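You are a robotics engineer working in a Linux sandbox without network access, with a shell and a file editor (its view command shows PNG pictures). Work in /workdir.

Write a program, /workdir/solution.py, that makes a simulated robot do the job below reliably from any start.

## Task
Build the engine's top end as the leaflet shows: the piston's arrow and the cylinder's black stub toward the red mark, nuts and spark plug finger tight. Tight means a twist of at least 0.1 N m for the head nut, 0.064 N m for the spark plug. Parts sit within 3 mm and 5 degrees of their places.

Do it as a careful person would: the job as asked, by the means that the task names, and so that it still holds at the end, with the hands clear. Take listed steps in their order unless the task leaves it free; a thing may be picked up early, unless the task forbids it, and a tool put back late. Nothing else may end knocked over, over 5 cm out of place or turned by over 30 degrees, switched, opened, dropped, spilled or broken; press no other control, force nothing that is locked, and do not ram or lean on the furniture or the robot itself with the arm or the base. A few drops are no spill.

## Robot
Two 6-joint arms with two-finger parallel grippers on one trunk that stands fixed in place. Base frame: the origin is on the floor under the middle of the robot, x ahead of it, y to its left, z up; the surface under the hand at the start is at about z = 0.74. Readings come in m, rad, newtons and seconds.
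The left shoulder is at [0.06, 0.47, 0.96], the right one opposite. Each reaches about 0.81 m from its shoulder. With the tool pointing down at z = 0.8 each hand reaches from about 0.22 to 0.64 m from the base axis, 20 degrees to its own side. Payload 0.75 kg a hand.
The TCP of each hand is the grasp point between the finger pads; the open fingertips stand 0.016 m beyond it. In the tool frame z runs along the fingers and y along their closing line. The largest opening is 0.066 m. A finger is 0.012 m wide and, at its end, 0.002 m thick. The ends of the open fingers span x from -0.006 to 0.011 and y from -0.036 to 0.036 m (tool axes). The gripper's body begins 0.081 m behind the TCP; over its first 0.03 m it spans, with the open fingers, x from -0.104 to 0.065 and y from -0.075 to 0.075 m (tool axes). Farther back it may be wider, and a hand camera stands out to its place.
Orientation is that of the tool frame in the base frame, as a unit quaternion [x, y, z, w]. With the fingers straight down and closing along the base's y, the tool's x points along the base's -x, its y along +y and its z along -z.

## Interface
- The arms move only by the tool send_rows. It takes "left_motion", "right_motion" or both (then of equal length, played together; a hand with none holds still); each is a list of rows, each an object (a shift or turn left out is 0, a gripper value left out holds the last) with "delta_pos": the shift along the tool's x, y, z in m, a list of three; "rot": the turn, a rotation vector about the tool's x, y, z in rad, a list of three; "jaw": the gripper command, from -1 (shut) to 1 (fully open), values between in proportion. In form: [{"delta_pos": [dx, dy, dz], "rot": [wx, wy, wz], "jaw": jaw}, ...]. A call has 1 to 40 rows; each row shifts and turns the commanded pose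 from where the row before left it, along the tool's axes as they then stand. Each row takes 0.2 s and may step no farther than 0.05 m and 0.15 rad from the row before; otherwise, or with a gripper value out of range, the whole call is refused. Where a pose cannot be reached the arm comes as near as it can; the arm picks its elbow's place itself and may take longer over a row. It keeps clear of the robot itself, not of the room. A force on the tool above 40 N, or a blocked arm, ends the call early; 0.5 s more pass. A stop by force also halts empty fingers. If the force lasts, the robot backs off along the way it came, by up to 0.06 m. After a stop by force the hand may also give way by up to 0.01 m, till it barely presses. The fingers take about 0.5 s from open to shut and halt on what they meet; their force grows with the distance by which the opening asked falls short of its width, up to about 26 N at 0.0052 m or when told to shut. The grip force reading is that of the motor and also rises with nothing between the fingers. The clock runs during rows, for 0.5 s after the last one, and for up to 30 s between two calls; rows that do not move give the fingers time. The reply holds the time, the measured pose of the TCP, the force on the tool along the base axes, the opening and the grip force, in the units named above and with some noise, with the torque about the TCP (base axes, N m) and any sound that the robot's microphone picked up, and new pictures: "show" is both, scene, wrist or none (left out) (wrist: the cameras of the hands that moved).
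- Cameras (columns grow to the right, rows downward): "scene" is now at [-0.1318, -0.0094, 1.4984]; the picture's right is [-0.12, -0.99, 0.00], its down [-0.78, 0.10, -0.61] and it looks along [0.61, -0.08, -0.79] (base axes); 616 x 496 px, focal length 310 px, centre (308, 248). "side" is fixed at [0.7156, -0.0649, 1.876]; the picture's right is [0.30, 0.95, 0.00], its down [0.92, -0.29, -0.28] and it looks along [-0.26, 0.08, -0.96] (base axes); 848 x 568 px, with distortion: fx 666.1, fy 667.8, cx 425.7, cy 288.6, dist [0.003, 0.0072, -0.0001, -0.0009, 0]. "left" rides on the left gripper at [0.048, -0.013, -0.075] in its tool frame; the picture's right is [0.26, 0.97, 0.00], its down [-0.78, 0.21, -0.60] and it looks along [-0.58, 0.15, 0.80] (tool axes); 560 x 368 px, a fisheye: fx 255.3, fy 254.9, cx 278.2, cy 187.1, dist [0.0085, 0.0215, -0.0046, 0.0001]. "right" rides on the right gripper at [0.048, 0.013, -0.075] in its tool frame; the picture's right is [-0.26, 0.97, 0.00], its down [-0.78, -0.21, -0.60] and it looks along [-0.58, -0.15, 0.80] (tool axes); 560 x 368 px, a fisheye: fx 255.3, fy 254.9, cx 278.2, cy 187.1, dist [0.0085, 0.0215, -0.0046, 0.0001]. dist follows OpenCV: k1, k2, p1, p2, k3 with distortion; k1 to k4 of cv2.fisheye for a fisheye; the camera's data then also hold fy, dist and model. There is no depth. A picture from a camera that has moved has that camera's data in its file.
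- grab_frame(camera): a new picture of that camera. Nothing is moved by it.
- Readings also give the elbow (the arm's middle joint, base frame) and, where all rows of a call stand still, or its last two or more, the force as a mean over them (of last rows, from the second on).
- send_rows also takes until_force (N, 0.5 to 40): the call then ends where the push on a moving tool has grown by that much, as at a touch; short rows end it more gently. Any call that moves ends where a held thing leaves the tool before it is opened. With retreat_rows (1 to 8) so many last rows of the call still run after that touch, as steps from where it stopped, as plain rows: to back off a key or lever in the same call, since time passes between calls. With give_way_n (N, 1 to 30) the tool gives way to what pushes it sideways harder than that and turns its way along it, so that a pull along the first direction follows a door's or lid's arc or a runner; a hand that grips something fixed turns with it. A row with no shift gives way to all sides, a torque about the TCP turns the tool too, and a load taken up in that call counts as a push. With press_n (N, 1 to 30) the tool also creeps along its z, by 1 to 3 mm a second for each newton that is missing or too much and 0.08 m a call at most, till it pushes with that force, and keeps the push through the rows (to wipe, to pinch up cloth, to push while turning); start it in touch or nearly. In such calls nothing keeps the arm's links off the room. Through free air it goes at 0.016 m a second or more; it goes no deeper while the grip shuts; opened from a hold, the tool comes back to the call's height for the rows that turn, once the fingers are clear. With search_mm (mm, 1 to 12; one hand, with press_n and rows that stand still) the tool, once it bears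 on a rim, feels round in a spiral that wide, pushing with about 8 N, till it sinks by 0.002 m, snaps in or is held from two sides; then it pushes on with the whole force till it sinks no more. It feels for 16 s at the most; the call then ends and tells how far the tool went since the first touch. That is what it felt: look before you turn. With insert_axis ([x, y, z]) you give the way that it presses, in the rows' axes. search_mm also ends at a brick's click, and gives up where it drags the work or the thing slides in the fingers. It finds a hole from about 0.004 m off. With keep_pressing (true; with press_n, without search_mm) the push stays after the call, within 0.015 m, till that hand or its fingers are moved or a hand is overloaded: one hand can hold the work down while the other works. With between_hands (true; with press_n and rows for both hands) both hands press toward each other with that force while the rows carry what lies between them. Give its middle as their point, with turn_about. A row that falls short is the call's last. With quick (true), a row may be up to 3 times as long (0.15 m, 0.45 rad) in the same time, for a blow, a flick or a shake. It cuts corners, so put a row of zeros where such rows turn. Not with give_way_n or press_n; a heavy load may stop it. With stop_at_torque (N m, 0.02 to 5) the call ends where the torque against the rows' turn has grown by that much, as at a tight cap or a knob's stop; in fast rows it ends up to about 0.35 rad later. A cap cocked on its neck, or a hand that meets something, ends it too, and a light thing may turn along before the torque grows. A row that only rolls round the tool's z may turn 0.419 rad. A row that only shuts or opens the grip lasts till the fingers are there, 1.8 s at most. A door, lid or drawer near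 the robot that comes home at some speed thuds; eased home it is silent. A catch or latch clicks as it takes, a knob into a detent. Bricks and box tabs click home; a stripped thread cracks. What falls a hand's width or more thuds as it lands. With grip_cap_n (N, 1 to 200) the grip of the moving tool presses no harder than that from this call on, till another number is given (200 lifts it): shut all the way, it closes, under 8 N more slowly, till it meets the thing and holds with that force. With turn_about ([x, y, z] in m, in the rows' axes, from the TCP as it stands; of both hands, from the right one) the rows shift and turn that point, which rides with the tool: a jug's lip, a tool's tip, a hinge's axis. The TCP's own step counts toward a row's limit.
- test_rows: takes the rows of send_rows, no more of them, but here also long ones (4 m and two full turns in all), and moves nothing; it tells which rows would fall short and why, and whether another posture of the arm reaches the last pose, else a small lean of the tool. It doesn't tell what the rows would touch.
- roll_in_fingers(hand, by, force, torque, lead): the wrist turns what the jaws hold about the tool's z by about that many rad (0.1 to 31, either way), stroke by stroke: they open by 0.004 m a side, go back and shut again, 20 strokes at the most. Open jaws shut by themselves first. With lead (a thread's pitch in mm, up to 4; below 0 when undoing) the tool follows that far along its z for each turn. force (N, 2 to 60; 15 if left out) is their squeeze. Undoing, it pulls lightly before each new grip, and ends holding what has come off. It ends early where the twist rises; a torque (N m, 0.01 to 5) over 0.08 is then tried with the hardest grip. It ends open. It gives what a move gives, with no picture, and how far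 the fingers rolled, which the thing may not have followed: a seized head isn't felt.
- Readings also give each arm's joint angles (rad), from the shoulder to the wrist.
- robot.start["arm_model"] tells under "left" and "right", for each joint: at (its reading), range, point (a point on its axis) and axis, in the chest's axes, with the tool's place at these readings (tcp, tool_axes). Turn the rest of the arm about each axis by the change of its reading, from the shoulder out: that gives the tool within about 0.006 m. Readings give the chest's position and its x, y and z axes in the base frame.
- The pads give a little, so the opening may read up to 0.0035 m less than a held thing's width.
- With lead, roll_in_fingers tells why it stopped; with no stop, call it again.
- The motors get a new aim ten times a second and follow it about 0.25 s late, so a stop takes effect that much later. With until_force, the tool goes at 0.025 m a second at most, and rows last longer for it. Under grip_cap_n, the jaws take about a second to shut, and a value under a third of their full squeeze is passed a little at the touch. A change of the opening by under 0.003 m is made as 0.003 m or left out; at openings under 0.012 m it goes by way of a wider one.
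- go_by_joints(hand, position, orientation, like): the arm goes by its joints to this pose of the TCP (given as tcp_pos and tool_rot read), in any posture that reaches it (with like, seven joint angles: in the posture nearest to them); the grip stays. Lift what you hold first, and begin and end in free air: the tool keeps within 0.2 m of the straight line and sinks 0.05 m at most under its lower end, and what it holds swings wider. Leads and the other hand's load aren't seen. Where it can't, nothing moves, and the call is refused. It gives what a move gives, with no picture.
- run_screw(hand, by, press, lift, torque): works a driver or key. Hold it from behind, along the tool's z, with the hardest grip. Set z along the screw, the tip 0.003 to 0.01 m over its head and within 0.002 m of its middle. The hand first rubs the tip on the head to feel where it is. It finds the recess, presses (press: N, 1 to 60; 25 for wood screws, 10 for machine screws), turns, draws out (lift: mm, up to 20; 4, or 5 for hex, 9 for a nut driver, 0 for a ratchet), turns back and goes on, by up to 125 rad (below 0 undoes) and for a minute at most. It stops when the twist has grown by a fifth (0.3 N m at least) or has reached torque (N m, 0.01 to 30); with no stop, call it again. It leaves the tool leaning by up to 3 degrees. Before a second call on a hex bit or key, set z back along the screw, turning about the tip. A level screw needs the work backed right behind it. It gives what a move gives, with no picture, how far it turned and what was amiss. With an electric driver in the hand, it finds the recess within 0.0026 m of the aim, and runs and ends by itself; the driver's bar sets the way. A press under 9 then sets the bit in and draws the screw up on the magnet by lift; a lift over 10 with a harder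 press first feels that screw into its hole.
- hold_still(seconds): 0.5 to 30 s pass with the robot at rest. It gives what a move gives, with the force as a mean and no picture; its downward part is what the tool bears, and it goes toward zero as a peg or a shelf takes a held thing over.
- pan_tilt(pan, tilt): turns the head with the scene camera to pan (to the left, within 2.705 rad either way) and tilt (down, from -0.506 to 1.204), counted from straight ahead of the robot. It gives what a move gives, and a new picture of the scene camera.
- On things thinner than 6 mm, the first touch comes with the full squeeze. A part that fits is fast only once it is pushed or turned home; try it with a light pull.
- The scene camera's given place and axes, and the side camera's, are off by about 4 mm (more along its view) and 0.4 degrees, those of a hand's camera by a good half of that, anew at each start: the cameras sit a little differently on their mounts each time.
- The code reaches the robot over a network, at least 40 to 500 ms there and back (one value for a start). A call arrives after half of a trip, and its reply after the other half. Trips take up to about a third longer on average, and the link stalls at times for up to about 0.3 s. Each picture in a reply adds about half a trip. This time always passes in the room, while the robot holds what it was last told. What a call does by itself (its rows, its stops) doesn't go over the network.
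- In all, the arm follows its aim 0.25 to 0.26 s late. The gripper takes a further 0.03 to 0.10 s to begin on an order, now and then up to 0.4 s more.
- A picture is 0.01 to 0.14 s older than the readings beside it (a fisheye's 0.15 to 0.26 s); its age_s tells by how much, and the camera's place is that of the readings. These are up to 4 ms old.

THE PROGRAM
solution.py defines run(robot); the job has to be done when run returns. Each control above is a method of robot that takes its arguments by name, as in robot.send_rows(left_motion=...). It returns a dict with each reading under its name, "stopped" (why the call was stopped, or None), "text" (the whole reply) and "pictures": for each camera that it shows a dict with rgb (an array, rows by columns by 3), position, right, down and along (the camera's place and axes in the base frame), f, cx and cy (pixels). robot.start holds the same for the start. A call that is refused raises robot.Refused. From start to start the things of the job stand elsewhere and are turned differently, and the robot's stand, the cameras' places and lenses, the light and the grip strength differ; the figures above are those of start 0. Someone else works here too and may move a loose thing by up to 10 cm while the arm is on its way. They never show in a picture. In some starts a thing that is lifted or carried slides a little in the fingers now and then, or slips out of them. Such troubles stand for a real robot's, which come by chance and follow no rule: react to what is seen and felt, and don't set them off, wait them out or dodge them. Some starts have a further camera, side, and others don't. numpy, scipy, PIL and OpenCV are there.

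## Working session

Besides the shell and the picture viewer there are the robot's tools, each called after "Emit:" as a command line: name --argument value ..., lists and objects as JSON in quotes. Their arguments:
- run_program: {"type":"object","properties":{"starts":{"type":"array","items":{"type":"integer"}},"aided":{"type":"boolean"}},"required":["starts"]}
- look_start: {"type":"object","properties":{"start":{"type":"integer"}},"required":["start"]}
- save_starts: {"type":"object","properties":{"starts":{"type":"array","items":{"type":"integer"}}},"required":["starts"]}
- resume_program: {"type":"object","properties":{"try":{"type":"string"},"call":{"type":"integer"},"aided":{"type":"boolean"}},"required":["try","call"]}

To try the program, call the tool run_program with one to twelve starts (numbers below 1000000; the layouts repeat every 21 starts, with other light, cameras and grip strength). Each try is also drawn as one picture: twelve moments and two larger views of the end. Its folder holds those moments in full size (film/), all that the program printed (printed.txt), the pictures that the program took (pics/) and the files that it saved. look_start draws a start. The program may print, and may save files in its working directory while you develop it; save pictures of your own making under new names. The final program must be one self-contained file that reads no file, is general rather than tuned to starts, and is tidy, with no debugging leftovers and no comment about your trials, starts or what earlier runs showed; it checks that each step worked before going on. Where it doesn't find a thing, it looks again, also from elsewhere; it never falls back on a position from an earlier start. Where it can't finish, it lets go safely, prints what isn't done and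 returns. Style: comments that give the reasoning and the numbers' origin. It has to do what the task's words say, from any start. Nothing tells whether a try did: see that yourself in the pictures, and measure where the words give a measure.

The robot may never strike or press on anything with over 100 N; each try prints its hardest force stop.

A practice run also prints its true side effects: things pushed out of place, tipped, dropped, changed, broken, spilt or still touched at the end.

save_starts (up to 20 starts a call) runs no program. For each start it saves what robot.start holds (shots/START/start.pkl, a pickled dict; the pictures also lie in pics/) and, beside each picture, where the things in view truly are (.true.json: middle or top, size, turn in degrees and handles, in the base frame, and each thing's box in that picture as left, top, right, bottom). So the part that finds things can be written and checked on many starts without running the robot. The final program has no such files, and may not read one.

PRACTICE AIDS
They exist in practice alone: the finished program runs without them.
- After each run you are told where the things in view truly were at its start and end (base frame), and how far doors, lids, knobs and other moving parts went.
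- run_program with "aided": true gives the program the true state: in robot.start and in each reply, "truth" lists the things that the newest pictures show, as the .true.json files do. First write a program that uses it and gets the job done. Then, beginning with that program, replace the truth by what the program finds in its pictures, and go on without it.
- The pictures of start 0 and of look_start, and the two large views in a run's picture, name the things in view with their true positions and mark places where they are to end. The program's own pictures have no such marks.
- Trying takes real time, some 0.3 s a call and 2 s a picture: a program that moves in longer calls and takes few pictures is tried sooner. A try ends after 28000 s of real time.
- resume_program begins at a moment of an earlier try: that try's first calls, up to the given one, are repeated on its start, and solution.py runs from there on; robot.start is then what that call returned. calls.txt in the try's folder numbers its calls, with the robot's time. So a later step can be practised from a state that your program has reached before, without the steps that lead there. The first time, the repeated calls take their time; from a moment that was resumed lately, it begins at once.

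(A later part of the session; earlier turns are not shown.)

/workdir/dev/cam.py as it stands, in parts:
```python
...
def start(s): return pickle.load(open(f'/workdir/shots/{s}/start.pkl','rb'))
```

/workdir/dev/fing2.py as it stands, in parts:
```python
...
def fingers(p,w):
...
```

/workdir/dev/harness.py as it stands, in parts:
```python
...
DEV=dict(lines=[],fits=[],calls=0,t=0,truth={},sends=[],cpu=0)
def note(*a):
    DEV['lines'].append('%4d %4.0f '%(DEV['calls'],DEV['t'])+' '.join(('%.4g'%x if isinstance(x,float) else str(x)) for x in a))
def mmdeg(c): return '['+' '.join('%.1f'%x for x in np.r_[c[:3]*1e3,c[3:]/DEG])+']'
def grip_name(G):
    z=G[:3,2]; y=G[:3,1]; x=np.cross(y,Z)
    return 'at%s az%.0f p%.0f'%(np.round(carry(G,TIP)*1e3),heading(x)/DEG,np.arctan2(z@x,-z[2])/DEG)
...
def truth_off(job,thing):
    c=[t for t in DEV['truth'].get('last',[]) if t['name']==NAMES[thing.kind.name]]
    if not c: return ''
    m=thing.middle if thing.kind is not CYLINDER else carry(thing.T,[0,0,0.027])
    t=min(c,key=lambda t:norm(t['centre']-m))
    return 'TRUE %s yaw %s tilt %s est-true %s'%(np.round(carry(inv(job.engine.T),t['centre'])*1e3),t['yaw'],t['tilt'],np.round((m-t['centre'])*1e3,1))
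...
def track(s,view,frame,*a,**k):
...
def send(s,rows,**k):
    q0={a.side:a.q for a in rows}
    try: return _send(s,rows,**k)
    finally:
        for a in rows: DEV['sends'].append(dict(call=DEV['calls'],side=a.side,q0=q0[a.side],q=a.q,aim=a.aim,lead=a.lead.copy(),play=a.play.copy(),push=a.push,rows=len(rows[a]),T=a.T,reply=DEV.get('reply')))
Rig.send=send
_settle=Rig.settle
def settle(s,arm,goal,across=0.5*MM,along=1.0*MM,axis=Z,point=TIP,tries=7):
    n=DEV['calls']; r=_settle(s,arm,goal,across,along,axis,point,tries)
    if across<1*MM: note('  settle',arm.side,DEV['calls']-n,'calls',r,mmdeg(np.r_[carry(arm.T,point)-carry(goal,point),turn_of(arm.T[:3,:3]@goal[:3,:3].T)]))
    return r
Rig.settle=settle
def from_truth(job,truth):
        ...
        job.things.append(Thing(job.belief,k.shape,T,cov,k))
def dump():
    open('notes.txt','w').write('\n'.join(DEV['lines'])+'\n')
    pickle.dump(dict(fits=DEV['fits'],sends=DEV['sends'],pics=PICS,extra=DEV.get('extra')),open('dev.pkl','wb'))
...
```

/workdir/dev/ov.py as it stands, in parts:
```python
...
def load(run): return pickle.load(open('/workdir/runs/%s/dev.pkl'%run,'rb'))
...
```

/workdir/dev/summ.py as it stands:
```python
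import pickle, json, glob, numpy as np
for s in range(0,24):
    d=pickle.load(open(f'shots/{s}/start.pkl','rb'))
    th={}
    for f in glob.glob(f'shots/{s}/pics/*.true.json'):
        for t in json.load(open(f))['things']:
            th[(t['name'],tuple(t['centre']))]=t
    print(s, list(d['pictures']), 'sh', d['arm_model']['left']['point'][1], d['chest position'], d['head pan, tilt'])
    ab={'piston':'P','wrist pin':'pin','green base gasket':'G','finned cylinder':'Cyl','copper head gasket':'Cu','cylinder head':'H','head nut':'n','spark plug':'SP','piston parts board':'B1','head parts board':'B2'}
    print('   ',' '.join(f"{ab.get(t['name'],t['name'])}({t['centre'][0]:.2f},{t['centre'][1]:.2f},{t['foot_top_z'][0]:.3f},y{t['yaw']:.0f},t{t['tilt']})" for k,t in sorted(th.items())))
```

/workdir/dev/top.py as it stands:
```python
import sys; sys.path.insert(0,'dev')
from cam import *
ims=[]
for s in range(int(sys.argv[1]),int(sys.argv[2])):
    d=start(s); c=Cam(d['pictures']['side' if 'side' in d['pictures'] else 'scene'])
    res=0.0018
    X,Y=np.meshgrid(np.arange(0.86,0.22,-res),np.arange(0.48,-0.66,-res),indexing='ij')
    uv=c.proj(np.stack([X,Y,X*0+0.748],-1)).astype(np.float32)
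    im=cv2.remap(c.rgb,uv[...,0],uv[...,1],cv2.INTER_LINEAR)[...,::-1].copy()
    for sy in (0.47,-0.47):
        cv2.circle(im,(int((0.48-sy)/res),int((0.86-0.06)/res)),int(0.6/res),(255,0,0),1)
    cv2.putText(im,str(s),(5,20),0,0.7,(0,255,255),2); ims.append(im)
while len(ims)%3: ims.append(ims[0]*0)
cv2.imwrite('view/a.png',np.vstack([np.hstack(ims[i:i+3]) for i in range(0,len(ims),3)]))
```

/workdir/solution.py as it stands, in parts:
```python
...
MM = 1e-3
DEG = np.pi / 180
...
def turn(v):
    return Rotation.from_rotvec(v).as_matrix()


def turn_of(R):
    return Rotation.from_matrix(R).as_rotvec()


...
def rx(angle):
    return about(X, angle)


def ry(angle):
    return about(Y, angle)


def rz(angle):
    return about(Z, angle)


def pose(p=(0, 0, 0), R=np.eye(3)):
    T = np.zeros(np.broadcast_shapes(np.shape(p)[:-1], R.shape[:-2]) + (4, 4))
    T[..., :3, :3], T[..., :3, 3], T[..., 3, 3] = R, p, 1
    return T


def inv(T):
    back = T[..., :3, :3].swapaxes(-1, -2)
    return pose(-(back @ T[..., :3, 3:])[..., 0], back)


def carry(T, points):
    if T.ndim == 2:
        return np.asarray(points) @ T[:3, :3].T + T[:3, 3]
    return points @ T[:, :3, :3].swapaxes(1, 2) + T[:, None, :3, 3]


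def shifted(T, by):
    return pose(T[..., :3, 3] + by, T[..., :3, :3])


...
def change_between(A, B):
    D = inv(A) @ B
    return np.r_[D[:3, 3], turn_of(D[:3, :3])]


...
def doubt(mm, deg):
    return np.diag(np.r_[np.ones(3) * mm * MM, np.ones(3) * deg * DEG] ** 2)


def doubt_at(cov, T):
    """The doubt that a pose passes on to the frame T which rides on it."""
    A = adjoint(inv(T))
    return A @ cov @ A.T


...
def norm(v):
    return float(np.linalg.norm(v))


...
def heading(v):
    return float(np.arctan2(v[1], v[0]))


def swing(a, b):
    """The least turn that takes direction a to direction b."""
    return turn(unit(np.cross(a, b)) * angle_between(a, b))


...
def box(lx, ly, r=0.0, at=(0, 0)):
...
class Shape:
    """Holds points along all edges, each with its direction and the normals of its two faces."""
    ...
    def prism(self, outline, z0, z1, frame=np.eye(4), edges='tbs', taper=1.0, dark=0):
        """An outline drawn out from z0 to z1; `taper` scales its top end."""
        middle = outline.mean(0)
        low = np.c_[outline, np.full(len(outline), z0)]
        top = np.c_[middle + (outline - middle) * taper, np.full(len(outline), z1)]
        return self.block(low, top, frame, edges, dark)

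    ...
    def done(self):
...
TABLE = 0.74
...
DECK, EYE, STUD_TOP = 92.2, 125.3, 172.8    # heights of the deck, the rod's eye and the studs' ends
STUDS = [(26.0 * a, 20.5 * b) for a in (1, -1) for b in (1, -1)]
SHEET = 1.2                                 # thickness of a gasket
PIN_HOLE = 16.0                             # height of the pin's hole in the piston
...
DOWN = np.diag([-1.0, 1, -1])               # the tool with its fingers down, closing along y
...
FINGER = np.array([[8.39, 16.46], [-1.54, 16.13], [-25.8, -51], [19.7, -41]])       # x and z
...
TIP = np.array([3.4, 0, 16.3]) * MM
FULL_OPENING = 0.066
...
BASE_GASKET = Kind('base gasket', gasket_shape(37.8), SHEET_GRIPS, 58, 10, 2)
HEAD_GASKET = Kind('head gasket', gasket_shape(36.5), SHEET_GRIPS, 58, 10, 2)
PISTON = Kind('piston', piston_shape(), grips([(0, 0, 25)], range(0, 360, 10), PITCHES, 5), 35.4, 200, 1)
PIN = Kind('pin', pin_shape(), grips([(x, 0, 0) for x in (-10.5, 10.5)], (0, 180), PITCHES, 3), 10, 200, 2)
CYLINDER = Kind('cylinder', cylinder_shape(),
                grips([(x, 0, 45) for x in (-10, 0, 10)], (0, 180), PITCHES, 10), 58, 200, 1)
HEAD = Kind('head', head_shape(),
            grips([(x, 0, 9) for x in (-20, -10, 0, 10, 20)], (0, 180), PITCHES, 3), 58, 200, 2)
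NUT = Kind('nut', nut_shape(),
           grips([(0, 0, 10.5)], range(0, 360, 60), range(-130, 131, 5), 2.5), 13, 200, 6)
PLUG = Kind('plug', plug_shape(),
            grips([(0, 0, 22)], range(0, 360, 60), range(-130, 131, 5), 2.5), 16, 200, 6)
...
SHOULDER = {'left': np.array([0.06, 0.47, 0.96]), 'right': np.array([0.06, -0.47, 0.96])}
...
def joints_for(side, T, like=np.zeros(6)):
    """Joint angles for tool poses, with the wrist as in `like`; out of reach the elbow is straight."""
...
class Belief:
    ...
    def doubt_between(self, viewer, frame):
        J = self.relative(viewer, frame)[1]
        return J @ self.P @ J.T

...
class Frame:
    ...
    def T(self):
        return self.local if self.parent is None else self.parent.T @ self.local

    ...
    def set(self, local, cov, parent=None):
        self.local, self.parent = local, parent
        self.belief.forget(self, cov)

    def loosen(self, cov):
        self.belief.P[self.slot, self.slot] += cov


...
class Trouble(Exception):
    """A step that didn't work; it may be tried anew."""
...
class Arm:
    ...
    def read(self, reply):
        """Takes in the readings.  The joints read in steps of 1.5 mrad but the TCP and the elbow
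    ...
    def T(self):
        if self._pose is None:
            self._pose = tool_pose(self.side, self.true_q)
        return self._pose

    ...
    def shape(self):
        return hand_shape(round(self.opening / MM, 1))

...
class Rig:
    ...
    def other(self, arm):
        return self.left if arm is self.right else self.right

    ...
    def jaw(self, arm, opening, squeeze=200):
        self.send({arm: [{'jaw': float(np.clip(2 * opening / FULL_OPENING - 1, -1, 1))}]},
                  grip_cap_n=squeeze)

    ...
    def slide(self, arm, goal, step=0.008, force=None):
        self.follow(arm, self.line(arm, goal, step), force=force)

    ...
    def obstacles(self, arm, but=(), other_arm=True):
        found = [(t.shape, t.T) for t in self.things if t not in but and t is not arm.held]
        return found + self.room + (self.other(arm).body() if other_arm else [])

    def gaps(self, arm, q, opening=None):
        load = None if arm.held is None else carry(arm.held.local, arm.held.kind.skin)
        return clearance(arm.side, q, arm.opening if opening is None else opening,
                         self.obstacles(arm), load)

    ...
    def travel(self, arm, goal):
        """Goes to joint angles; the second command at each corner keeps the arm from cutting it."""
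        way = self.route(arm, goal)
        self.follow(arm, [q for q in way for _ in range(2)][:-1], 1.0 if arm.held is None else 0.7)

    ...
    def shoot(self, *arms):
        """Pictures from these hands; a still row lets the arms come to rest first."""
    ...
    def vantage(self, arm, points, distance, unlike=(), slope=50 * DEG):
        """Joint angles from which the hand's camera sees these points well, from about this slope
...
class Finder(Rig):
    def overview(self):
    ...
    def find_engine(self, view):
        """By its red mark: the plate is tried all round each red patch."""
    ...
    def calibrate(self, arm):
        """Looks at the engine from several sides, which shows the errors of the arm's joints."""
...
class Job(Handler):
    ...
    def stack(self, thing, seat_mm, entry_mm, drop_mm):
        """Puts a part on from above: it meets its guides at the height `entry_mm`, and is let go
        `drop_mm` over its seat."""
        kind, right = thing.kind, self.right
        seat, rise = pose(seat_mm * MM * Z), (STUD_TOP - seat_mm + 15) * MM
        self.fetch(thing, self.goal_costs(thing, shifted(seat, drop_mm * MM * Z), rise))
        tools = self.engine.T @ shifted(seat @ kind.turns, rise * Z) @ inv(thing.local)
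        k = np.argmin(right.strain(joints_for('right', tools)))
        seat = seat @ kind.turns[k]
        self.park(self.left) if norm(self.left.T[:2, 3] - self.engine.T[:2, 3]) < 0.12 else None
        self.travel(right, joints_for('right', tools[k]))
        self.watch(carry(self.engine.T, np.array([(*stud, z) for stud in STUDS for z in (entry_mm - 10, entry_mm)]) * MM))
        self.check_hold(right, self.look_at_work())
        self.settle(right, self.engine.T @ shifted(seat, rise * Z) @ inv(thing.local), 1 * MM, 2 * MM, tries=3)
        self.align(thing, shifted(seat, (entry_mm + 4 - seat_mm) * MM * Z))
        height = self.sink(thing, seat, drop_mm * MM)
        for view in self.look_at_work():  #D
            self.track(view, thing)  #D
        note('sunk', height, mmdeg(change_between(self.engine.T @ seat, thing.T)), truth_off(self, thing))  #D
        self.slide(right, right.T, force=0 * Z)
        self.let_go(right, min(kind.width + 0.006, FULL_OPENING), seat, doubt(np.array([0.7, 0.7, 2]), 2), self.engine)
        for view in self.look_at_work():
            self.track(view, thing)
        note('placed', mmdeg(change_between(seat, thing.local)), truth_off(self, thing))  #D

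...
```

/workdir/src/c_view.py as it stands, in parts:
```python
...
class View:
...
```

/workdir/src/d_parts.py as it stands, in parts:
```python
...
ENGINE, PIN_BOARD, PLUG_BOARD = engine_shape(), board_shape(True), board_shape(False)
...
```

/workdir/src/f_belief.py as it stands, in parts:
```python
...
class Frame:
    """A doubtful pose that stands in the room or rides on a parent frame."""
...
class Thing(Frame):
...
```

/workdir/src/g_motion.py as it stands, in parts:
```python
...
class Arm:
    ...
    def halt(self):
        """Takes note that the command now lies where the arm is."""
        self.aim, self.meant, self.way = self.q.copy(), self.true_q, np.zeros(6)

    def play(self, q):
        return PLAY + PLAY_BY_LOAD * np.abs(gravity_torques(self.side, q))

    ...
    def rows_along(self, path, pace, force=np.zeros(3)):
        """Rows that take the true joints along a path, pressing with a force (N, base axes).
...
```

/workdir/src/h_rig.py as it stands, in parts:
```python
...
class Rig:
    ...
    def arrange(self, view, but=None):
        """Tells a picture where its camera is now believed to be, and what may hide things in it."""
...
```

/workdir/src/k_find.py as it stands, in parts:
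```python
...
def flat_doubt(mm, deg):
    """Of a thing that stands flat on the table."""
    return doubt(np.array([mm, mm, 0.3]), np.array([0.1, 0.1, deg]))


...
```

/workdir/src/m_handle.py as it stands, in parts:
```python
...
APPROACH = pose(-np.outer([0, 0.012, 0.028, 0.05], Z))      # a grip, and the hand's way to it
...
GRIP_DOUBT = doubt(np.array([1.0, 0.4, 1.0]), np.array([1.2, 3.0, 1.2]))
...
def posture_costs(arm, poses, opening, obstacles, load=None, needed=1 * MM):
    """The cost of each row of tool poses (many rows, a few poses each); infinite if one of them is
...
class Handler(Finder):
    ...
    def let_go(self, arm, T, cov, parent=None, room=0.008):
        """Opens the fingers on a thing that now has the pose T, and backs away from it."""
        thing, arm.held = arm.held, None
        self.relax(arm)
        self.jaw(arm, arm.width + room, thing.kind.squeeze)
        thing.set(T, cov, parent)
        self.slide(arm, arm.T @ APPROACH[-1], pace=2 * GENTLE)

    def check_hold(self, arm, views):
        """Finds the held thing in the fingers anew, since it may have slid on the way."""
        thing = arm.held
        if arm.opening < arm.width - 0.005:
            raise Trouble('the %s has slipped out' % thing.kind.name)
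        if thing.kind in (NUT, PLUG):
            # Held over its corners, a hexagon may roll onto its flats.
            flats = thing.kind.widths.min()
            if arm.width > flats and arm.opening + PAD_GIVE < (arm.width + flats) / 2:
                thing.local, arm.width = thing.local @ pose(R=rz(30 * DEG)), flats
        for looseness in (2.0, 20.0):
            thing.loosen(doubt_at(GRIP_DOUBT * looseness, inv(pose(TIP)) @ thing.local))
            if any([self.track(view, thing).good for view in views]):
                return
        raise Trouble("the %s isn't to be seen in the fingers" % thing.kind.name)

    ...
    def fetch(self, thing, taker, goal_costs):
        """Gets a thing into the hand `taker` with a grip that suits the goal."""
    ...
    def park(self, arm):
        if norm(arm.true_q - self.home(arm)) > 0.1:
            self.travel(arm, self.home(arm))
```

```bash
cd /workdir; cat > src/p_job.py <<'E'

# ----------------------------------------------------------------------------------------------
# Assembling.  Seats and targets are poses of a part in the engine's frame.
# ----------------------------------------------------------------------------------------------

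PISTON_RADIUS = 17.7 * MM
# Where a part catches on a rim, it is tried so far to each side (mm) of where it seems to belong.
SEARCH = [(0, 0), (0, 0), (0, 0.9), (0, -0.9), (0.9, 0), (-0.9, 0)]


class Assembler(Handler):
    def goal_costs(self, arm, thing, seats, way_in, grips=slice(None)):
        """For each seat and grip: the cost of bringing a part there along the vector `way_in`, and
        of letting go of it."""
        kind = thing.kind
        tools = self.engine.T @ seats[:, None] @ (kind.grips[grips] if thing.parent is not arm
                                                  else inv(thing.local)[None])
        back = -self.engine.T[:3, :3] @ way_in
        poses = np.stack([shifted(tools, share * back) for share in (1, 0.66, 0.33)]
                         + [tools @ step for step in APPROACH], 2)
        widths = kind.widths[grips] if thing.parent is not arm else np.array([arm.width])
        costs = posture_costs(arm, poses.reshape(-1, *poses.shape[2:]),
                              np.tile(np.minimum(widths + 0.006, FULL_OPENING), len(seats)),
                              self.obstacles(arm, [thing], other_arm=False))
        return costs.reshape(len(seats), -1)

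    def bring(self, arm, thing, seats, way_in, sights):
        """Fetches a part and holds it before the best of its seats, which it returns.  The other
        hand's camera is set to watch the points `sights` of the engine."""
        if arm.held is not thing:
            self.fetch(thing, arm, self.goal_costs(arm, thing, seats, way_in).min(0) + thing.kind.costs)
        self.check_hold(arm, self.shoot(arm))
        costs = self.goal_costs(arm, thing, seats, way_in)[:, 0]
        note('bring', thing.kind.name, costs.min())  #D
        if np.isinf(costs.min()):
            raise Trouble("the %s can't reach its place as it is held" % thing.kind.name)
        seat = seats[costs.argmin()]
        goal = joints_for(arm.side, self.engine.T @ shifted(seat, -way_in) @ inv(thing.local))
        if self.gaps(arm, goal[None])[0] < 0.015:
            self.park(self.other(arm))
        self.travel(arm, goal)
        self.watch(self.other(arm), carry(self.engine.T, sights))
        self.check_hold(arm, self.look_at_work(arm))
        return seat

    def watch(self, arm, points):
        try:
            self.travel(arm, self.vantage(arm, points, 0.15, slope=25 * DEG))
        except Stopped:
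            raise
        except Trouble:
            self.park(arm)      # the working hand's own camera will do

    def look_at_work(self, arm):
        views = self.shoot(arm, self.other(arm))
        for view in views:
            self.track(view, self.engine, 0.38)
        self.track(views[1], arm, 0.55)
        return views

    def holding_at(self, arm, target):
        """The tool's pose that puts the held part at a target."""
        return self.engine.T @ target @ inv(arm.held.local)

    def short_of(self, thing, target):
        """The shift that would still take a part to a target."""
        return target[:3, 3] - (inv(self.engine.T) @ thing.T)[:3, 3]

    def align(self, arm, target, toward, point=np.zeros(3)):
        """Holds the part at a target in free air, once the pictures agree that it is there."""
        thing = arm.held
        for _ in range(4):
            self.settle(arm, self.holding_at(arm, target), self.engine.T[:3, :3] @ toward,
                        point=carry(thing.local, point), tries=4)
            self.check_hold(arm, self.look_at_work(arm), 0.15)
            miss = carry(target, point) - carry(inv(self.engine.T) @ thing.T, point)
            note('align', mmdeg(change_between(self.engine.T @ target, thing.T)), 'sd', mmdeg(np.sqrt(np.diag(self.belief.doubt_between(self.engine, thing)))), truth_off(self, thing))  #D
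            if norm(miss - 0.6 * toward * (miss @ toward)) < 0.8 * MM:
                return

    def enter(self, arm, entry, toward, depth, point=np.zeros(3)):
        """Takes the held part past the pose `entry`, where it meets its guides, and `depth` in."""
        thing, side = arm.held, np.cross(Y if toward[2] else Z, toward)
        for a, b in SEARCH:
            target = shifted(entry, (a * side + b * np.cross(toward, side)) * MM)
            self.align(arm, shifted(target, -0.004 * toward), toward, point)
            self.slide(arm, self.holding_at(arm, shifted(target, depth * toward)))
            short = self.short_of(thing, shifted(target, depth * toward)) @ toward
            if short < 0.45 * depth:
                # The readings alone can't tell entering from sliding in the fingers.
                self.check_hold(arm, self.look_at_work(arm), 1.0)
                short = self.short_of(thing, shifted(target, depth * toward)) @ toward
            note('enter', thing.kind.name, (a, b), 'short', short / MM, mmdeg(change_between(self.engine.T @ entry, thing.T)), truth_off(self, thing))  #D
            if short < 0.45 * depth:
                return
            self.slide(arm, shifted(arm.T, self.engine.T[:3, :3] @ toward * -0.008))
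        raise Trouble("the %s doesn't go in" % thing.kind.name)

    def advance(self, arm, target, toward, forces=(0, 0, 3, 6)):
        """Takes the held part on along its guides, pressing harder if it sticks; returns by how
        much it falls short of the target."""
        thing, ahead = arm.held, self.engine.T[:3, :3] @ toward
        for force in forces:
            while True:
                before = self.short_of(thing, target) @ toward
                step = min(before, 0.02)
                self.slide(arm, self.holding_at(arm, shifted(target, (step - before) * toward)), force * ahead)
                short = self.short_of(thing, target) @ toward
                note('advance F', force, mmdeg(change_between(self.engine.T @ target, thing.T)))  #D
                if short < 1.2 * MM:
                    return short
                if before - short < 0.4 * step:
                    break
        return short

    def stack(self, thing, seat_mm, entry_mm, drop_mm):
        """Puts a part on from above: it meets its guides at the height `entry_mm`, and is let go
        `drop_mm` over its seat."""
        arm, rise = self.right, (STUD_TOP + 15 - seat_mm - drop_mm) * MM
        sights = np.array([(*stud, z) for stud in STUDS for z in (entry_mm - 10, entry_mm)]) * MM
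        low = self.bring(arm, thing, pose((seat_mm + drop_mm) * MM * Z) @ thing.kind.turns, -rise * Z, sights)
        seat = shifted(low, -drop_mm * MM * Z)
        self.settle(arm, self.holding_at(arm, shifted(low, rise * Z)), -Z, 2 * MM, tries=3)
        self.enter(arm, shifted(seat, (entry_mm - seat_mm) * MM * Z), -Z, 0.008)
        short = self.advance(arm, low, -Z)
        self.check_hold(arm, self.look_at_work(arm))  #D
        note('sunk', short, mmdeg(change_between(self.engine.T @ seat, thing.T)), truth_off(self, thing))  #D
        self.let_go(arm, seat, doubt(np.array([1, 1, 3]), np.array([4, 4, 2])), self.engine, 0.006)
        for view in self.look_at_work(arm):
            self.track(view, thing)
        note('placed', mmdeg(change_between(seat, thing.local)), truth_off(self, thing))  #D

    def fit_pin(self, pin, piston):
        """From the robot's side: as far as the fingers can follow it, then on with their tips."""
        arm = self.left
        toward = Y * np.sign(self.engine.T[0, 1])
        home = pose(EYE * MM * Z, rz(np.pi / 2))
        sights = np.array([(x, -PISTON_RADIUS / MM * toward[1], EYE + z) for x in (-5, 5) for z in (-5, 5)]) * MM
        low = self.bring(arm, pin, shifted(home, -0.0175 * toward) @ PIN.turns, 0.032 * toward, sights - 0.003 * toward)
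        for view in self.look_at_work(arm):
            self.track(view, piston)
        hole = carry(inv(self.engine.T) @ piston.T, PIN_HOLE * MM * Z - PISTON_RADIUS * toward)
        note('hole', hole / MM, mmdeg(change_between(pose((0, 0, (EYE - PIN_HOLE) * MM)), piston.local)))  #D
        entry = pose(hole - 0.016 * toward, low[:3, :3])
        self.enter(arm, entry, toward, 0.007, 0.016 * toward @ low[:3, :3])
        short = self.advance(arm, low, toward)
        self.check_hold(arm, self.look_at_work(arm))
        note('pin in', short, mmdeg(change_between(self.engine.T @ low, pin.T)), truth_off(self, pin), truth_off(self, piston))  #D
        self.let_go(arm, inv(self.engine.T) @ pin.T, doubt(1.5, 3), self.engine)
        for view in self.look_at_work(arm):
            self.track(view, pin)
        note('pin let go', mmdeg(change_between(low, pin.local)), truth_off(self, pin))  #D
        self.push_pin(arm, pin, toward)

    def push_pin(self, arm, pin, toward):
        """Pushes with a corner of the shut fingers, which follows the pin into the piston's hole."""
        ahead = self.engine.T[:3, :3] @ toward
        end = pin.T[:3, 3] - 0.016 * ahead
        last = carry(self.engine.T, EYE * MM * Z - 0.016 * toward)
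        R = np.array([swing(X, ahead) @ rx(roll * DEG) @ ry(-pitch * DEG) @ rz(flip) @ DOWN
                      for roll in range(-90, 91, 15) for pitch in (40, 50, 60) for flip in (0, np.pi)])
        corners = np.insert(FINGER[:2], 1, 0, axis=1) * MM
        corner = corners[np.argmax(corners @ (ahead @ R).T, axis=0)]
        tools = pose(-np.einsum('nij,nj->ni', R, corner), R)
        poses = np.stack([shifted(tools, p) for p in (end - 0.025 * ahead, end, last - 0.005 * ahead)], 1)
        costs = posture_costs(arm, poses, 0.0, self.obstacles(arm, [pin]))
        k = np.argmin(costs + 0.5 * np.linalg.norm(joints_for(arm.side, poses[:, 0]) - arm.true_q, axis=1))
        if np.isinf(costs[k]):
            raise Trouble("the fingers can't get at the pin")
        self.jaw(arm, 0)
        self.travel(arm, joints_for(arm.side, poses[k, 0]))
        for back in (0.015, 0.005):
            self.settle(arm, shifted(tools[k], end - back * ahead), ahead, point=corner[k])
            for view in self.look_at_work(arm):
                self.track(view, pin)
            end = pin.T[:3, 3] - 0.016 * ahead
        for force in (0, 3, 6, 10):
            self.slide(arm, shifted(tools[k], last), force * ahead)
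            short = (last - carry(arm.T, corner[k])) @ ahead
            self.look_at_work(arm)  #D
            note('push', force, (last - carry(arm.T, corner[k])) / MM, truth_off(self, pin))  #D
            if short < 0.8 * MM:
                break
        self.slide(arm, shifted(tools[k], last - 0.03 * ahead), pace=2 * GENTLE)
        pin.set(pose(EYE * MM * Z, rz(np.pi / 2)), doubt(1, 1), self.engine)
        self.look_at_work(arm)  #D
        note('pushed', truth_off(self, pin))  #D

    # -- Threads ---------------------------------------------------------------------------------

    def best_stroke(self, arm, thing, top, bottom, grips, widths):
        """The grip and the headings for turning a part: (grip, first heading, angle of a stroke).

        The hand can't stand upright so far from its shoulder, so it leans and swings round the
        thread's axis, clockwise by a sixth or a third of a turn.
        """
        headings = np.arange(0, 360, 10) * DEG
        tools = np.stack([self.engine.T @ T @ pose(R=rz(-headings))[:, None] @ grips for T in (top, bottom)], 2)
        costs = posture_costs(arm, tools.reshape(-1, 2, 4, 4), np.tile(widths + 0.008, len(headings)),
                              self.obstacles(arm, [thing], other_arm=False), needed=-1 * MM)
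        costs = costs.reshape(len(headings), -1)
        q = joints_for(arm.side, tools[:, :, 0])
        costs[np.abs(np.roll(q, -1, 0) - q).max(2) > 0.6] = np.inf
        arcs = np.array([np.max([np.roll(costs, -k, 0) for k in range(steps + 1)], axis=0) + extra
                         for steps, extra in ((6, 1.5), (12, 0.0))])
        return arcs, -headings

    def screw(self, thing, at, start_mm, end_mm, pitch_mm):
        arm, kind = self.right, thing.kind
        top, bottom = (pose(np.r_[at, z] * MM) for z in (start_mm, end_mm))
        plain = np.flatnonzero(np.isfinite(kind.costs))
        arcs, headings = self.best_stroke(arm, thing, top, bottom, kind.grips, kind.widths)
        self.fetch(thing, arm, arcs[0].min(0) + kind.costs)
        self.check_hold(arm, self.shoot(arm))
        arcs, headings = self.best_stroke(arm, thing, top, top, inv(thing.local)[None], np.array([arm.width]))
        long, k, _ = np.unravel_index(arcs.argmin(), arcs.shape)
        note('first stroke', arcs.min(), long, headings[k] / DEG)  #D
        entry = top @ pose(R=rz(headings[k]))
        sights = np.array([(*at, z) for z in (end_mm + 5, start_mm, start_mm + 10)]) * MM + 0.012 * Y
        self.bring(arm, thing, entry[None], -0.025 * Z, sights)
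        self.settle(arm, self.holding_at(arm, shifted(entry, 0.015 * Z)), -Z, 2 * MM, tries=3)
        self.align(arm, shifted(entry, 0.004 * Z), -Z)
        self.slide(arm, self.holding_at(arm, shifted(entry, -0.006 * Z)))
        self.check_hold(arm, self.look_at_work(arm))
        note('set on', mmdeg(change_between(self.engine.T @ entry, thing.T)), truth_off(self, thing))  #D
        arc = (60, 120)[long] * DEG
        path = [arm.meant]
        for a in np.linspace(0, arc, 13)[1:]:
            path.append(joints_for(arm.side, self.holding_at(arm, shifted(entry, -0.006 * Z) @ pose(R=rz(-a))), path[-1]))
        self.send({arm: arm.rows_along(path[1:], 0.5) + [{}]})
        self.check_hold(arm, self.look_at_work(arm))
        note('turned', mmdeg(change_between(self.engine.T @ entry, thing.T)), truth_off(self, thing), arm.opening)  #D
        height = (inv(self.engine.T) @ thing.T)[2, 3]
        self.let_go(arm, pose(np.r_[np.array(at) * MM, height], rz(headings[k] - arc)), doubt(1, 4), self.engine)
        for view in self.look_at_work(arm):
            self.track(view, thing)
        note('let go', mmdeg(change_between(entry, thing.local)), truth_off(self, thing))  #D
        grips = np.flatnonzero((kind.costs == 0) & (kind.grips[:, 1, 1] > 0.99))
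        arcs, headings = self.best_stroke(arm, thing, top, bottom, kind.grips[grips], kind.widths[grips])
        long, k, g = np.unravel_index(arcs.argmin(), arcs.shape)
        arc, grip, width = (60, 120)[long] * DEG, kind.grips[grips[g]], kind.widths[grips[g]]
        note('strokes', arcs.min(), long, headings[k] / DEG, grip_name(grip))  #D

        def tool(a, down=0.0):
            return self.engine.T @ pose(np.r_[np.array(at) * MM, thing.local[2, 3] - down], rz(headings[k] - a)) @ grip

        def swing_round(angles, down):
            path = [arm.meant]
            for a, d in zip(angles, down):
                path.append(joints_for(arm.side, tool(a, d), path[-1]))
            return path[1:]

        self.jaw(arm, width + 0.011)
        self.travel(arm, joints_for(arm.side, tool(0) @ APPROACH[-1]))
        self.settle(arm, tool(0) @ pose(-0.015 * Z), tool(0)[:3, 2], 1 * MM)
        self.slide(arm, tool(0))
        for stroke in range(STROKES):
            off = change_between(tool(0), arm.T)
            self.jaw(arm, 0)
            shut = arm.opening
            path = swing_round(np.linspace(0, arc, 13)[1:], np.linspace(1, 2, 12) * MM)
            taus = []
            for part in (path[:6], path[6:]):
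                self.send({arm: arm.rows_along(part, 0.7)})
                taus.append((round(arm.opening / MM, 1), round(float(arm.torque @ arm.T[:3, 2]), 2), round(float(arm.torque[2]), 2)))
            end = change_between(tool(arc), arm.T)
            self.jaw(arm, width + 0.011)
            path = swing_round(np.linspace(arc, 0, 13)[1:], np.zeros(12))
            self.send({arm: arm.rows_along(path[:-1], 1.0) + arm.rows_along(path[-1:], 0.4) + [{}]})
            arm.lead += 0.7 * (arm.meant - arm.true_q)
            thing.local = thing.local @ pose(R=rz(-arc))
            thing.loosen(doubt(np.array([0.1, 0.1, 0.8]), np.array([0.5, 0.5, 12])))
            for view in self.look_at_work(arm):
                self.track(view, thing)
            note('stroke', stroke, 'off', mmdeg(off), 'shut', shut / MM, taus, 'end', mmdeg(end), 'z', thing.local[2, 3] / MM, truth_off(self, thing))  #D
            self.slide(arm, tool(0))
        self.slide(arm, arm.T @ APPROACH[-1], pace=2 * GENTLE)


STROKES = 14


class Job(Assembler):
    head_camera = None
E
python - <<'E'
p='/workdir/src/m_handle.py'; s=open(p).read()
s=s.replace("def check_hold(self, arm, views):","def check_hold(self, arm, views, looseness=2.0):")
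s=s.replace('''        for looseness in (2.0, 20.0):
            thing.loosen(doubt_at(GRIP_DOUBT * looseness, inv(pose(TIP)) @ thing.local))''','''        for times in (looseness, 20.0):
            thing.loosen(doubt_at(GRIP_DOUBT * times, inv(pose(TIP)) @ thing.local))''')
open(p,'w').write(s)
p='/workdir/dev/harness.py'; s=open(p).read()
s=s.replace("aim=a.aim,lead=a.lead.copy(),play=a.play.copy(),push=a.push,","aim=a.aim,lead=a.lead.copy(),meant=a.meant-a.bias,")
a=s.index("def settle("); b=s.index("Rig.settle=")
s=s[:a]+'''def settle(s,arm,goal,toward,within=0.6*MM,point=TIP,tries=5):
    n=DEV['calls']; r=_settle(s,arm,goal,toward,within,point,tries)
    if within<=1*MM: note('  settle',arm.side,DEV['calls']-n,'calls',r,mmdeg(np.r_[carry(arm.T,point)-carry(goal,point),turn_of(arm.T[:3,:3]@goal[:3,:3].T)]))
    return r
'''+s[b:]
s=s.replace("def dump():",'''import io
def _named():
    g=globals(); d={}
    for k,v in g.items():
        if isinstance(v,(Shape,Kind,type)): d[k]=v
        if isinstance(v,Kind): d[k+'.shape']=v.shape
    return d
def snapshot(job,name):
    ids={id(v):k for k,v in _named().items()}; ids[id(job.robot)]='ROBOT'
    f=io.BytesIO(); p=pickle.Pickler(f); p.persistent_id=lambda o: ids.get(id(o)); p.dump(job)
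    open('snap_%s_%d.b64'%(name,DEV['calls']),'w').write(base64.b64encode(zlib.compress(f.getvalue())).decode()); note('SNAP',name)
def restore(robot,text,calls):
    d={**_named(),'ROBOT':robot}; u=pickle.Unpickler(io.BytesIO(zlib.decompress(base64.b64decode(text)))); u.persistent_load=d.get
    DEV['calls']=calls; DEV['truth']['last']=robot.start.get('truth',[]); return u.load()
def dump():''')
open(p,'w').write(s)
E
cat > dev/main.py <<'E'
RESUME=None
def setup(robot):
    job=Job(robot)
    for arm in job.arms: job.park(arm)
    job.find_engine(job.overview()); note('engine',job.engine.T[:3,3],heading(job.engine.T[:3,0])/DEG)
    E=job.engine.T[:3,3]
    job.room.append((Shape().prism(box(300,900),0,300,edges='').done(),pose((E[0]+0.37,0.35,TABLE),ry(0.25))))
    job.room.append((Shape().prism(box(2000,100),0,1500,edges='').done(),pose((0.5,-0.70,0))))
    for arm in job.arms:
        job.calibrate(arm); job.park(arm); note('cal',arm.side,arm.error[:6]/DEG,arm.error[6:12]*1e3,job.engine.T[:3,3])
    from_truth(job,robot.start['truth']); job.overview(); from_truth(job,DEV['truth']['last'])
    return job
def steps(job):
    part=lambda k:[t for t in job.things if t.kind is k][0]
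    def nut(i):
        free=[t for t in job.things if t.kind is NUT and t.parent is not job.engine]
        job.screw(min(free,key=lambda t:abs(norm(t.middle-SHOULDER['right'])-0.45)+(t.T[2,2]<0.8)),STUDS[i],STUD_TOP,162.6,1.25)
    return dict(
      gasket=lambda:job.stack(part(BASE_GASKET),DECK,STUD_TOP,8),
      piston=lambda:job.stack(part(PISTON),EYE-PIN_HOLE,EYE+8.6,-1),
      pin=lambda:job.fit_pin(part(PIN),part(PISTON)),
      cylinder=lambda:job.stack(part(CYLINDER),DECK+SHEET,STUD_TOP,-1),
      copper=lambda:job.stack(part(HEAD_GASKET),DECK+SHEET+54,STUD_TOP,8),
      head=lambda:job.stack(part(HEAD),DECK+2*SHEET+54,STUD_TOP,-1),
      nut0=lambda:nut(0),nut1=lambda:nut(1),nut2=lambda:nut(2),nut3=lambda:nut(3),
      plug=lambda:job.screw(part(PLUG),(0,0),169.1,158.9,1.25))
def main(robot):
    if RESUME: job=restore(robot,*RESUME)
    else: job=setup(robot); snapshot(job,'setup')
    for name in TODO:
        note('=====',name); steps(job)[name](); snapshot(job,name)
E
cat > dev/build.sh <<'E'
#!/bin/bash
# usage: build.sh "step step ..." [run snapname]
cd /workdir; cat src/[a-y]_*.py dev/harness.py ${MAIN:-dev/main.py} > solution.py
echo "TODO='$1'.split()" >> solution.py
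if [ -n "$2" ]; then f=$(ls runs/$2/snap_$3_*.b64); n=${f##*_}; n=${n%.b64}; echo "RESUME=('$(cat $f)',$n)" >> solution.py; echo resume $2 call $n; fi
python -m py_compile solution.py && wc -l solution.py
E
cat > dev/plan.py <<'E'
import sys,pickle,glob,time
exec(''.join(open(f).read() for f in sorted(glob.glob('/workdir/src/[a-y]_*.py'))+['/workdir/dev/harness.py']))
import json
ENG={**{k:(0.46,-0.14) for k in (8,10,12,16)},**{k:(0.51,-0.10) for k in (3,4,20)},**{k:(0.56,-0.04) for k in (2,17)}}
def fake(n):
    class R: pass
    r=R(); r.start=pickle.load(open('/workdir/shots/%d/start.pkl'%n,'rb'))
    job=Job(r); truth=[]
    for m in (n%21,n%21+21):
        for f in glob.glob('/workdir/shots/%d/**/*.true.json'%m,recursive=True):
            t=json.load(open(f)); truth+=t if isinstance(t,list) else t.get('things',[])
    return job,truth
if __name__=='__main__':
    job,truth=fake(2); print(truth[:3])
E
python dev/plan.py | cut -c1-900; ls shots/2 shots/2/pics; grep -n "E\b\|engine" dev/summ.py dev/top.py | head
```

```text
[{'name': 'piston', 'centre': [0.428, 0.025, 0.757], 'size': [0.036, 0.036, 0.034], 'yaw': -112.0, 'tilt': 0, 'foot_top_z': [0.74, 0.774], 'box': [390, 333, 399, 353]}, {'name': 'wrist pin', 'centre': [0.469, 0.16, 0.766], 'size': [0.01, 0.01, 0.032], 'yaw': -102.0, 'tilt': 90, 'foot_top_z': [0.761, 0.771], 'box': [279, 346, 291, 369]}, {'name': 'green base gasket', 'centre': [0.49, 0.278, 0.763], 'size': [0.08, 0.058, 0.002], 'yaw': -102.0, 'tilt': 0, 'foot_top_z': [0.762, 0.763], 'box': [169, 355, 233, 409]}]
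shots/2:
pics
start.pkl

shots/2/pics:
000_left.json
000_left.png
000_left.true.json
000_right.json
000_right.png
000_right.true.json
000_scene.json
000_scene.png
000_scene.true.json
000_side.json
000_side.png
000_side.true.json
```

```bash
cd /workdir; cat > dev/plan.py <<'E'
import sys,pickle,glob,time
exec(''.join(open(f).read() for f in sorted(glob.glob('/workdir/src/[a-y]_*.py'))+['/workdir/dev/harness.py']))
import json,os
def truth_of(n):
    truth=[]
    for m in (n%21,n%21+21):
        for f in glob.glob('/workdir/shots/%d/pics/*.true.json'%m): truth+=json.load(open(f))
    return truth
class Rb: pass
def bare(n):
    r=Rb(); r.start=pickle.load(open('/workdir/shots/%d/start.pkl'%n,'rb')); return Job(r)
def fake(n):
    job=bare(n); E=json.load(open('/workdir/dev/engines.json'))[str(n%21)]
    job.engine=Thing(job.belief,ENGINE,pose((*E,TABLE),rz(-np.pi/2)),flat_doubt(1,1)); job.things.append(job.engine)
    job.room.append((Shape().prism(box(300,900),0,300,edges='').done(),pose((E[0]+0.37,0.35,TABLE),ry(0.25))))
    job.room.append((Shape().prism(box(2000,100),0,1500,edges='').done(),pose((0.5,-0.70,0))))
    from_truth(job,truth_of(n))
    for a in job.arms: a.error[:]=0; a.q=job.home(a); a._pose=None; a.halt()
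    return job
E
cat > dev/t1.py <<'E'
exec(open('/workdir/dev/plan.py').read())
out={}
for n in range(21):
    got=[]
    for m in (n,n+21):
        if m>39: continue
        for cam in ('scene','side','left','right'):
            job=bare(m); p=job.robot.start['pictures'].get(cam)
            if p is None: continue
            v=View(p); v.camera=Frame(job.belief,v.told,doubt(4,0.45)); job.arrange(v)
            try: job.find_engine(v); 
            except Trouble: continue
            if cam in('scene','side') and abs(heading(job.engine.T[:3,0])+np.pi/2)<0.1: got.append(job.engine.T[:2,3])
    print(n,np.round(got,3).tolist())
    if got: out[n]=np.median(got,0).round(3).tolist()
json.dump(out,open('dev/engines.json','w'))
E
python dev/t1.py
```

```text
0 [[0.462, -0.039], [0.462, -0.042], [0.465, -0.048]]
1 [[0.464, -0.036], [0.467, -0.045], [0.464, -0.051]]
2 [[0.558, -0.046], [0.564, -0.045], [0.567, -0.048], [0.567, -0.049]]
3 [[0.517, -0.097], [0.51, -0.096], [0.513, -0.097], [0.514, -0.09]]
4 [[0.513, -0.091], [0.513, -0.091], [0.512, -0.094]]
5 [[0.463, -0.042], [0.465, -0.043]]
6 [[0.456, -0.039], [0.456, -0.037], [0.46, -0.042]]
7 [[0.461, -0.039], [0.464, -0.041]]
8 [[0.458, -0.142], [0.465, -0.143], [0.465, -0.149]]
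9 [[0.458, -0.043], [0.459, -0.043]]
10 [[0.462, -0.15], [0.469, -0.146], [0.464, -0.143]]
11 [[0.464, -0.05], [0.457, -0.042]]
12 [[0.458, -0.137], [0.457, -0.148]]
13 [[0.456, -0.044], [0.465, -0.045], [0.463, -0.05], [0.46, -0.049]]
14 [[0.459, -0.097], [0.463, -0.094], [0.463, -0.086]]
15 [[0.462, -0.094], [0.459, -0.099], [0.461, -0.092], [0.464, -0.098]]
16 [[0.458, -0.142], [0.462, -0.146], [0.469, -0.146]]
17 [[0.564, -0.04], [0.564, -0.052]]
18 [[0.465, -0.05], [0.461, -0.043], [0.466, -0.047]]
19 [[0.469, -0.048]]
20 [[0.516, -0.087], [0.512, -0.094]]
```

```bash
cd /workdir; cat > dev/t1.py <<'E'
exec(open('/workdir/dev/plan.py').read())
E={n:[0.463,-0.045] for n in range(21)}
for k in (8,10,12,16): E[k]=[0.463,-0.145]
for k in (14,15): E[k]=[0.463,-0.095]
for k in (3,4,20): E[k]=[0.513,-0.095]
for k in (2,17): E[k]=[0.563,-0.045]
json.dump(E,open('dev/engines.json','w'))
for n in (0,8,14,3,2):
    job=fake(n); t0=time.time(); out=[]
    part=lambda k:[t for t in job.things if t.kind is k][0]
    for t in job.things:
        if t.kind is not None: t.local=shifted(t.local,[0,0,-1])
    for kind,seat,drop in ((BASE_GASKET,DECK,8),(PISTON,EYE-PIN_HOLE,-1),(PIN,0,0),(CYLINDER,DECK+SHEET,-1),(HEAD_GASKET,DECK+SHEET+54,8),(HEAD,DECK+2*SHEET+54,-1)):
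        th=part(kind); res=[]
        for arm in job.arms:
            if kind is PIN:
                seats=shifted(pose(EYE*MM*Z,rz(np.pi/2)),-0.0175*Y)@PIN.turns; c=job.goal_costs(arm,th,seats,0.032*Y).min(0)
            else: c=job.goal_costs(arm,th,pose((seat+drop)*MM*Z)@kind.turns,-(STUD_TOP+15-seat-drop)*MM*Z).min(0)+kind.costs
            res.append('%s %.1f n%d %s'%(arm.side[0],c.min(),np.isfinite(c).sum(),grip_name(kind.grips[c.argmin()])))
        print(n,kind.name,res)
        th.set(pose(seat*MM*Z) if kind is not PIN else pose(EYE*MM*Z,rz(np.pi/2)),doubt(1,1),job.engine)
    for kind,ats,a,b in ((NUT,STUDS,STUD_TOP,162.6),(PLUG,[(0,0)],169.1,158.9)):
        for i,at in enumerate(ats):
            th=[t for t in job.things if t.kind is kind and t.parent is None][0]
            g=np.flatnonzero((kind.costs==0)&(kind.grips[:,1,1]>0.99)); res=[]
            for arm in job.arms:
                arcs,h=job.best_stroke(arm,th,pose(np.r_[at,a]*MM),pose(np.r_[at,b]*MM),kind.grips[g],kind.widths[g])
                for l in (0,1):
                    k,gg=np.unravel_index(arcs[l].argmin(),arcs[l].shape)
                    res.append('%s%d %.1f h%.0f %s'%(arm.side[0],l,arcs[l].min(),h[k]/DEG,grip_name(kind.grips[g[gg]])[-8:]))
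            print(n,kind.name,at,res)
            th.set(pose(np.r_[at,b]*MM),doubt(1,1),job.engine)
    print(time.time()-t0)
E
python dev/t1.py
```

```text
Traceback (most recent call last):
  File "/workdir/dev/t1.py", line 9, in <module>
    job=fake(n); t0=time.time(); out=[]
  File "<string>", line 17, in fake
  File "<string>", line 1836, in from_truth
TypeError: string indices must be integers, not 'str'
```

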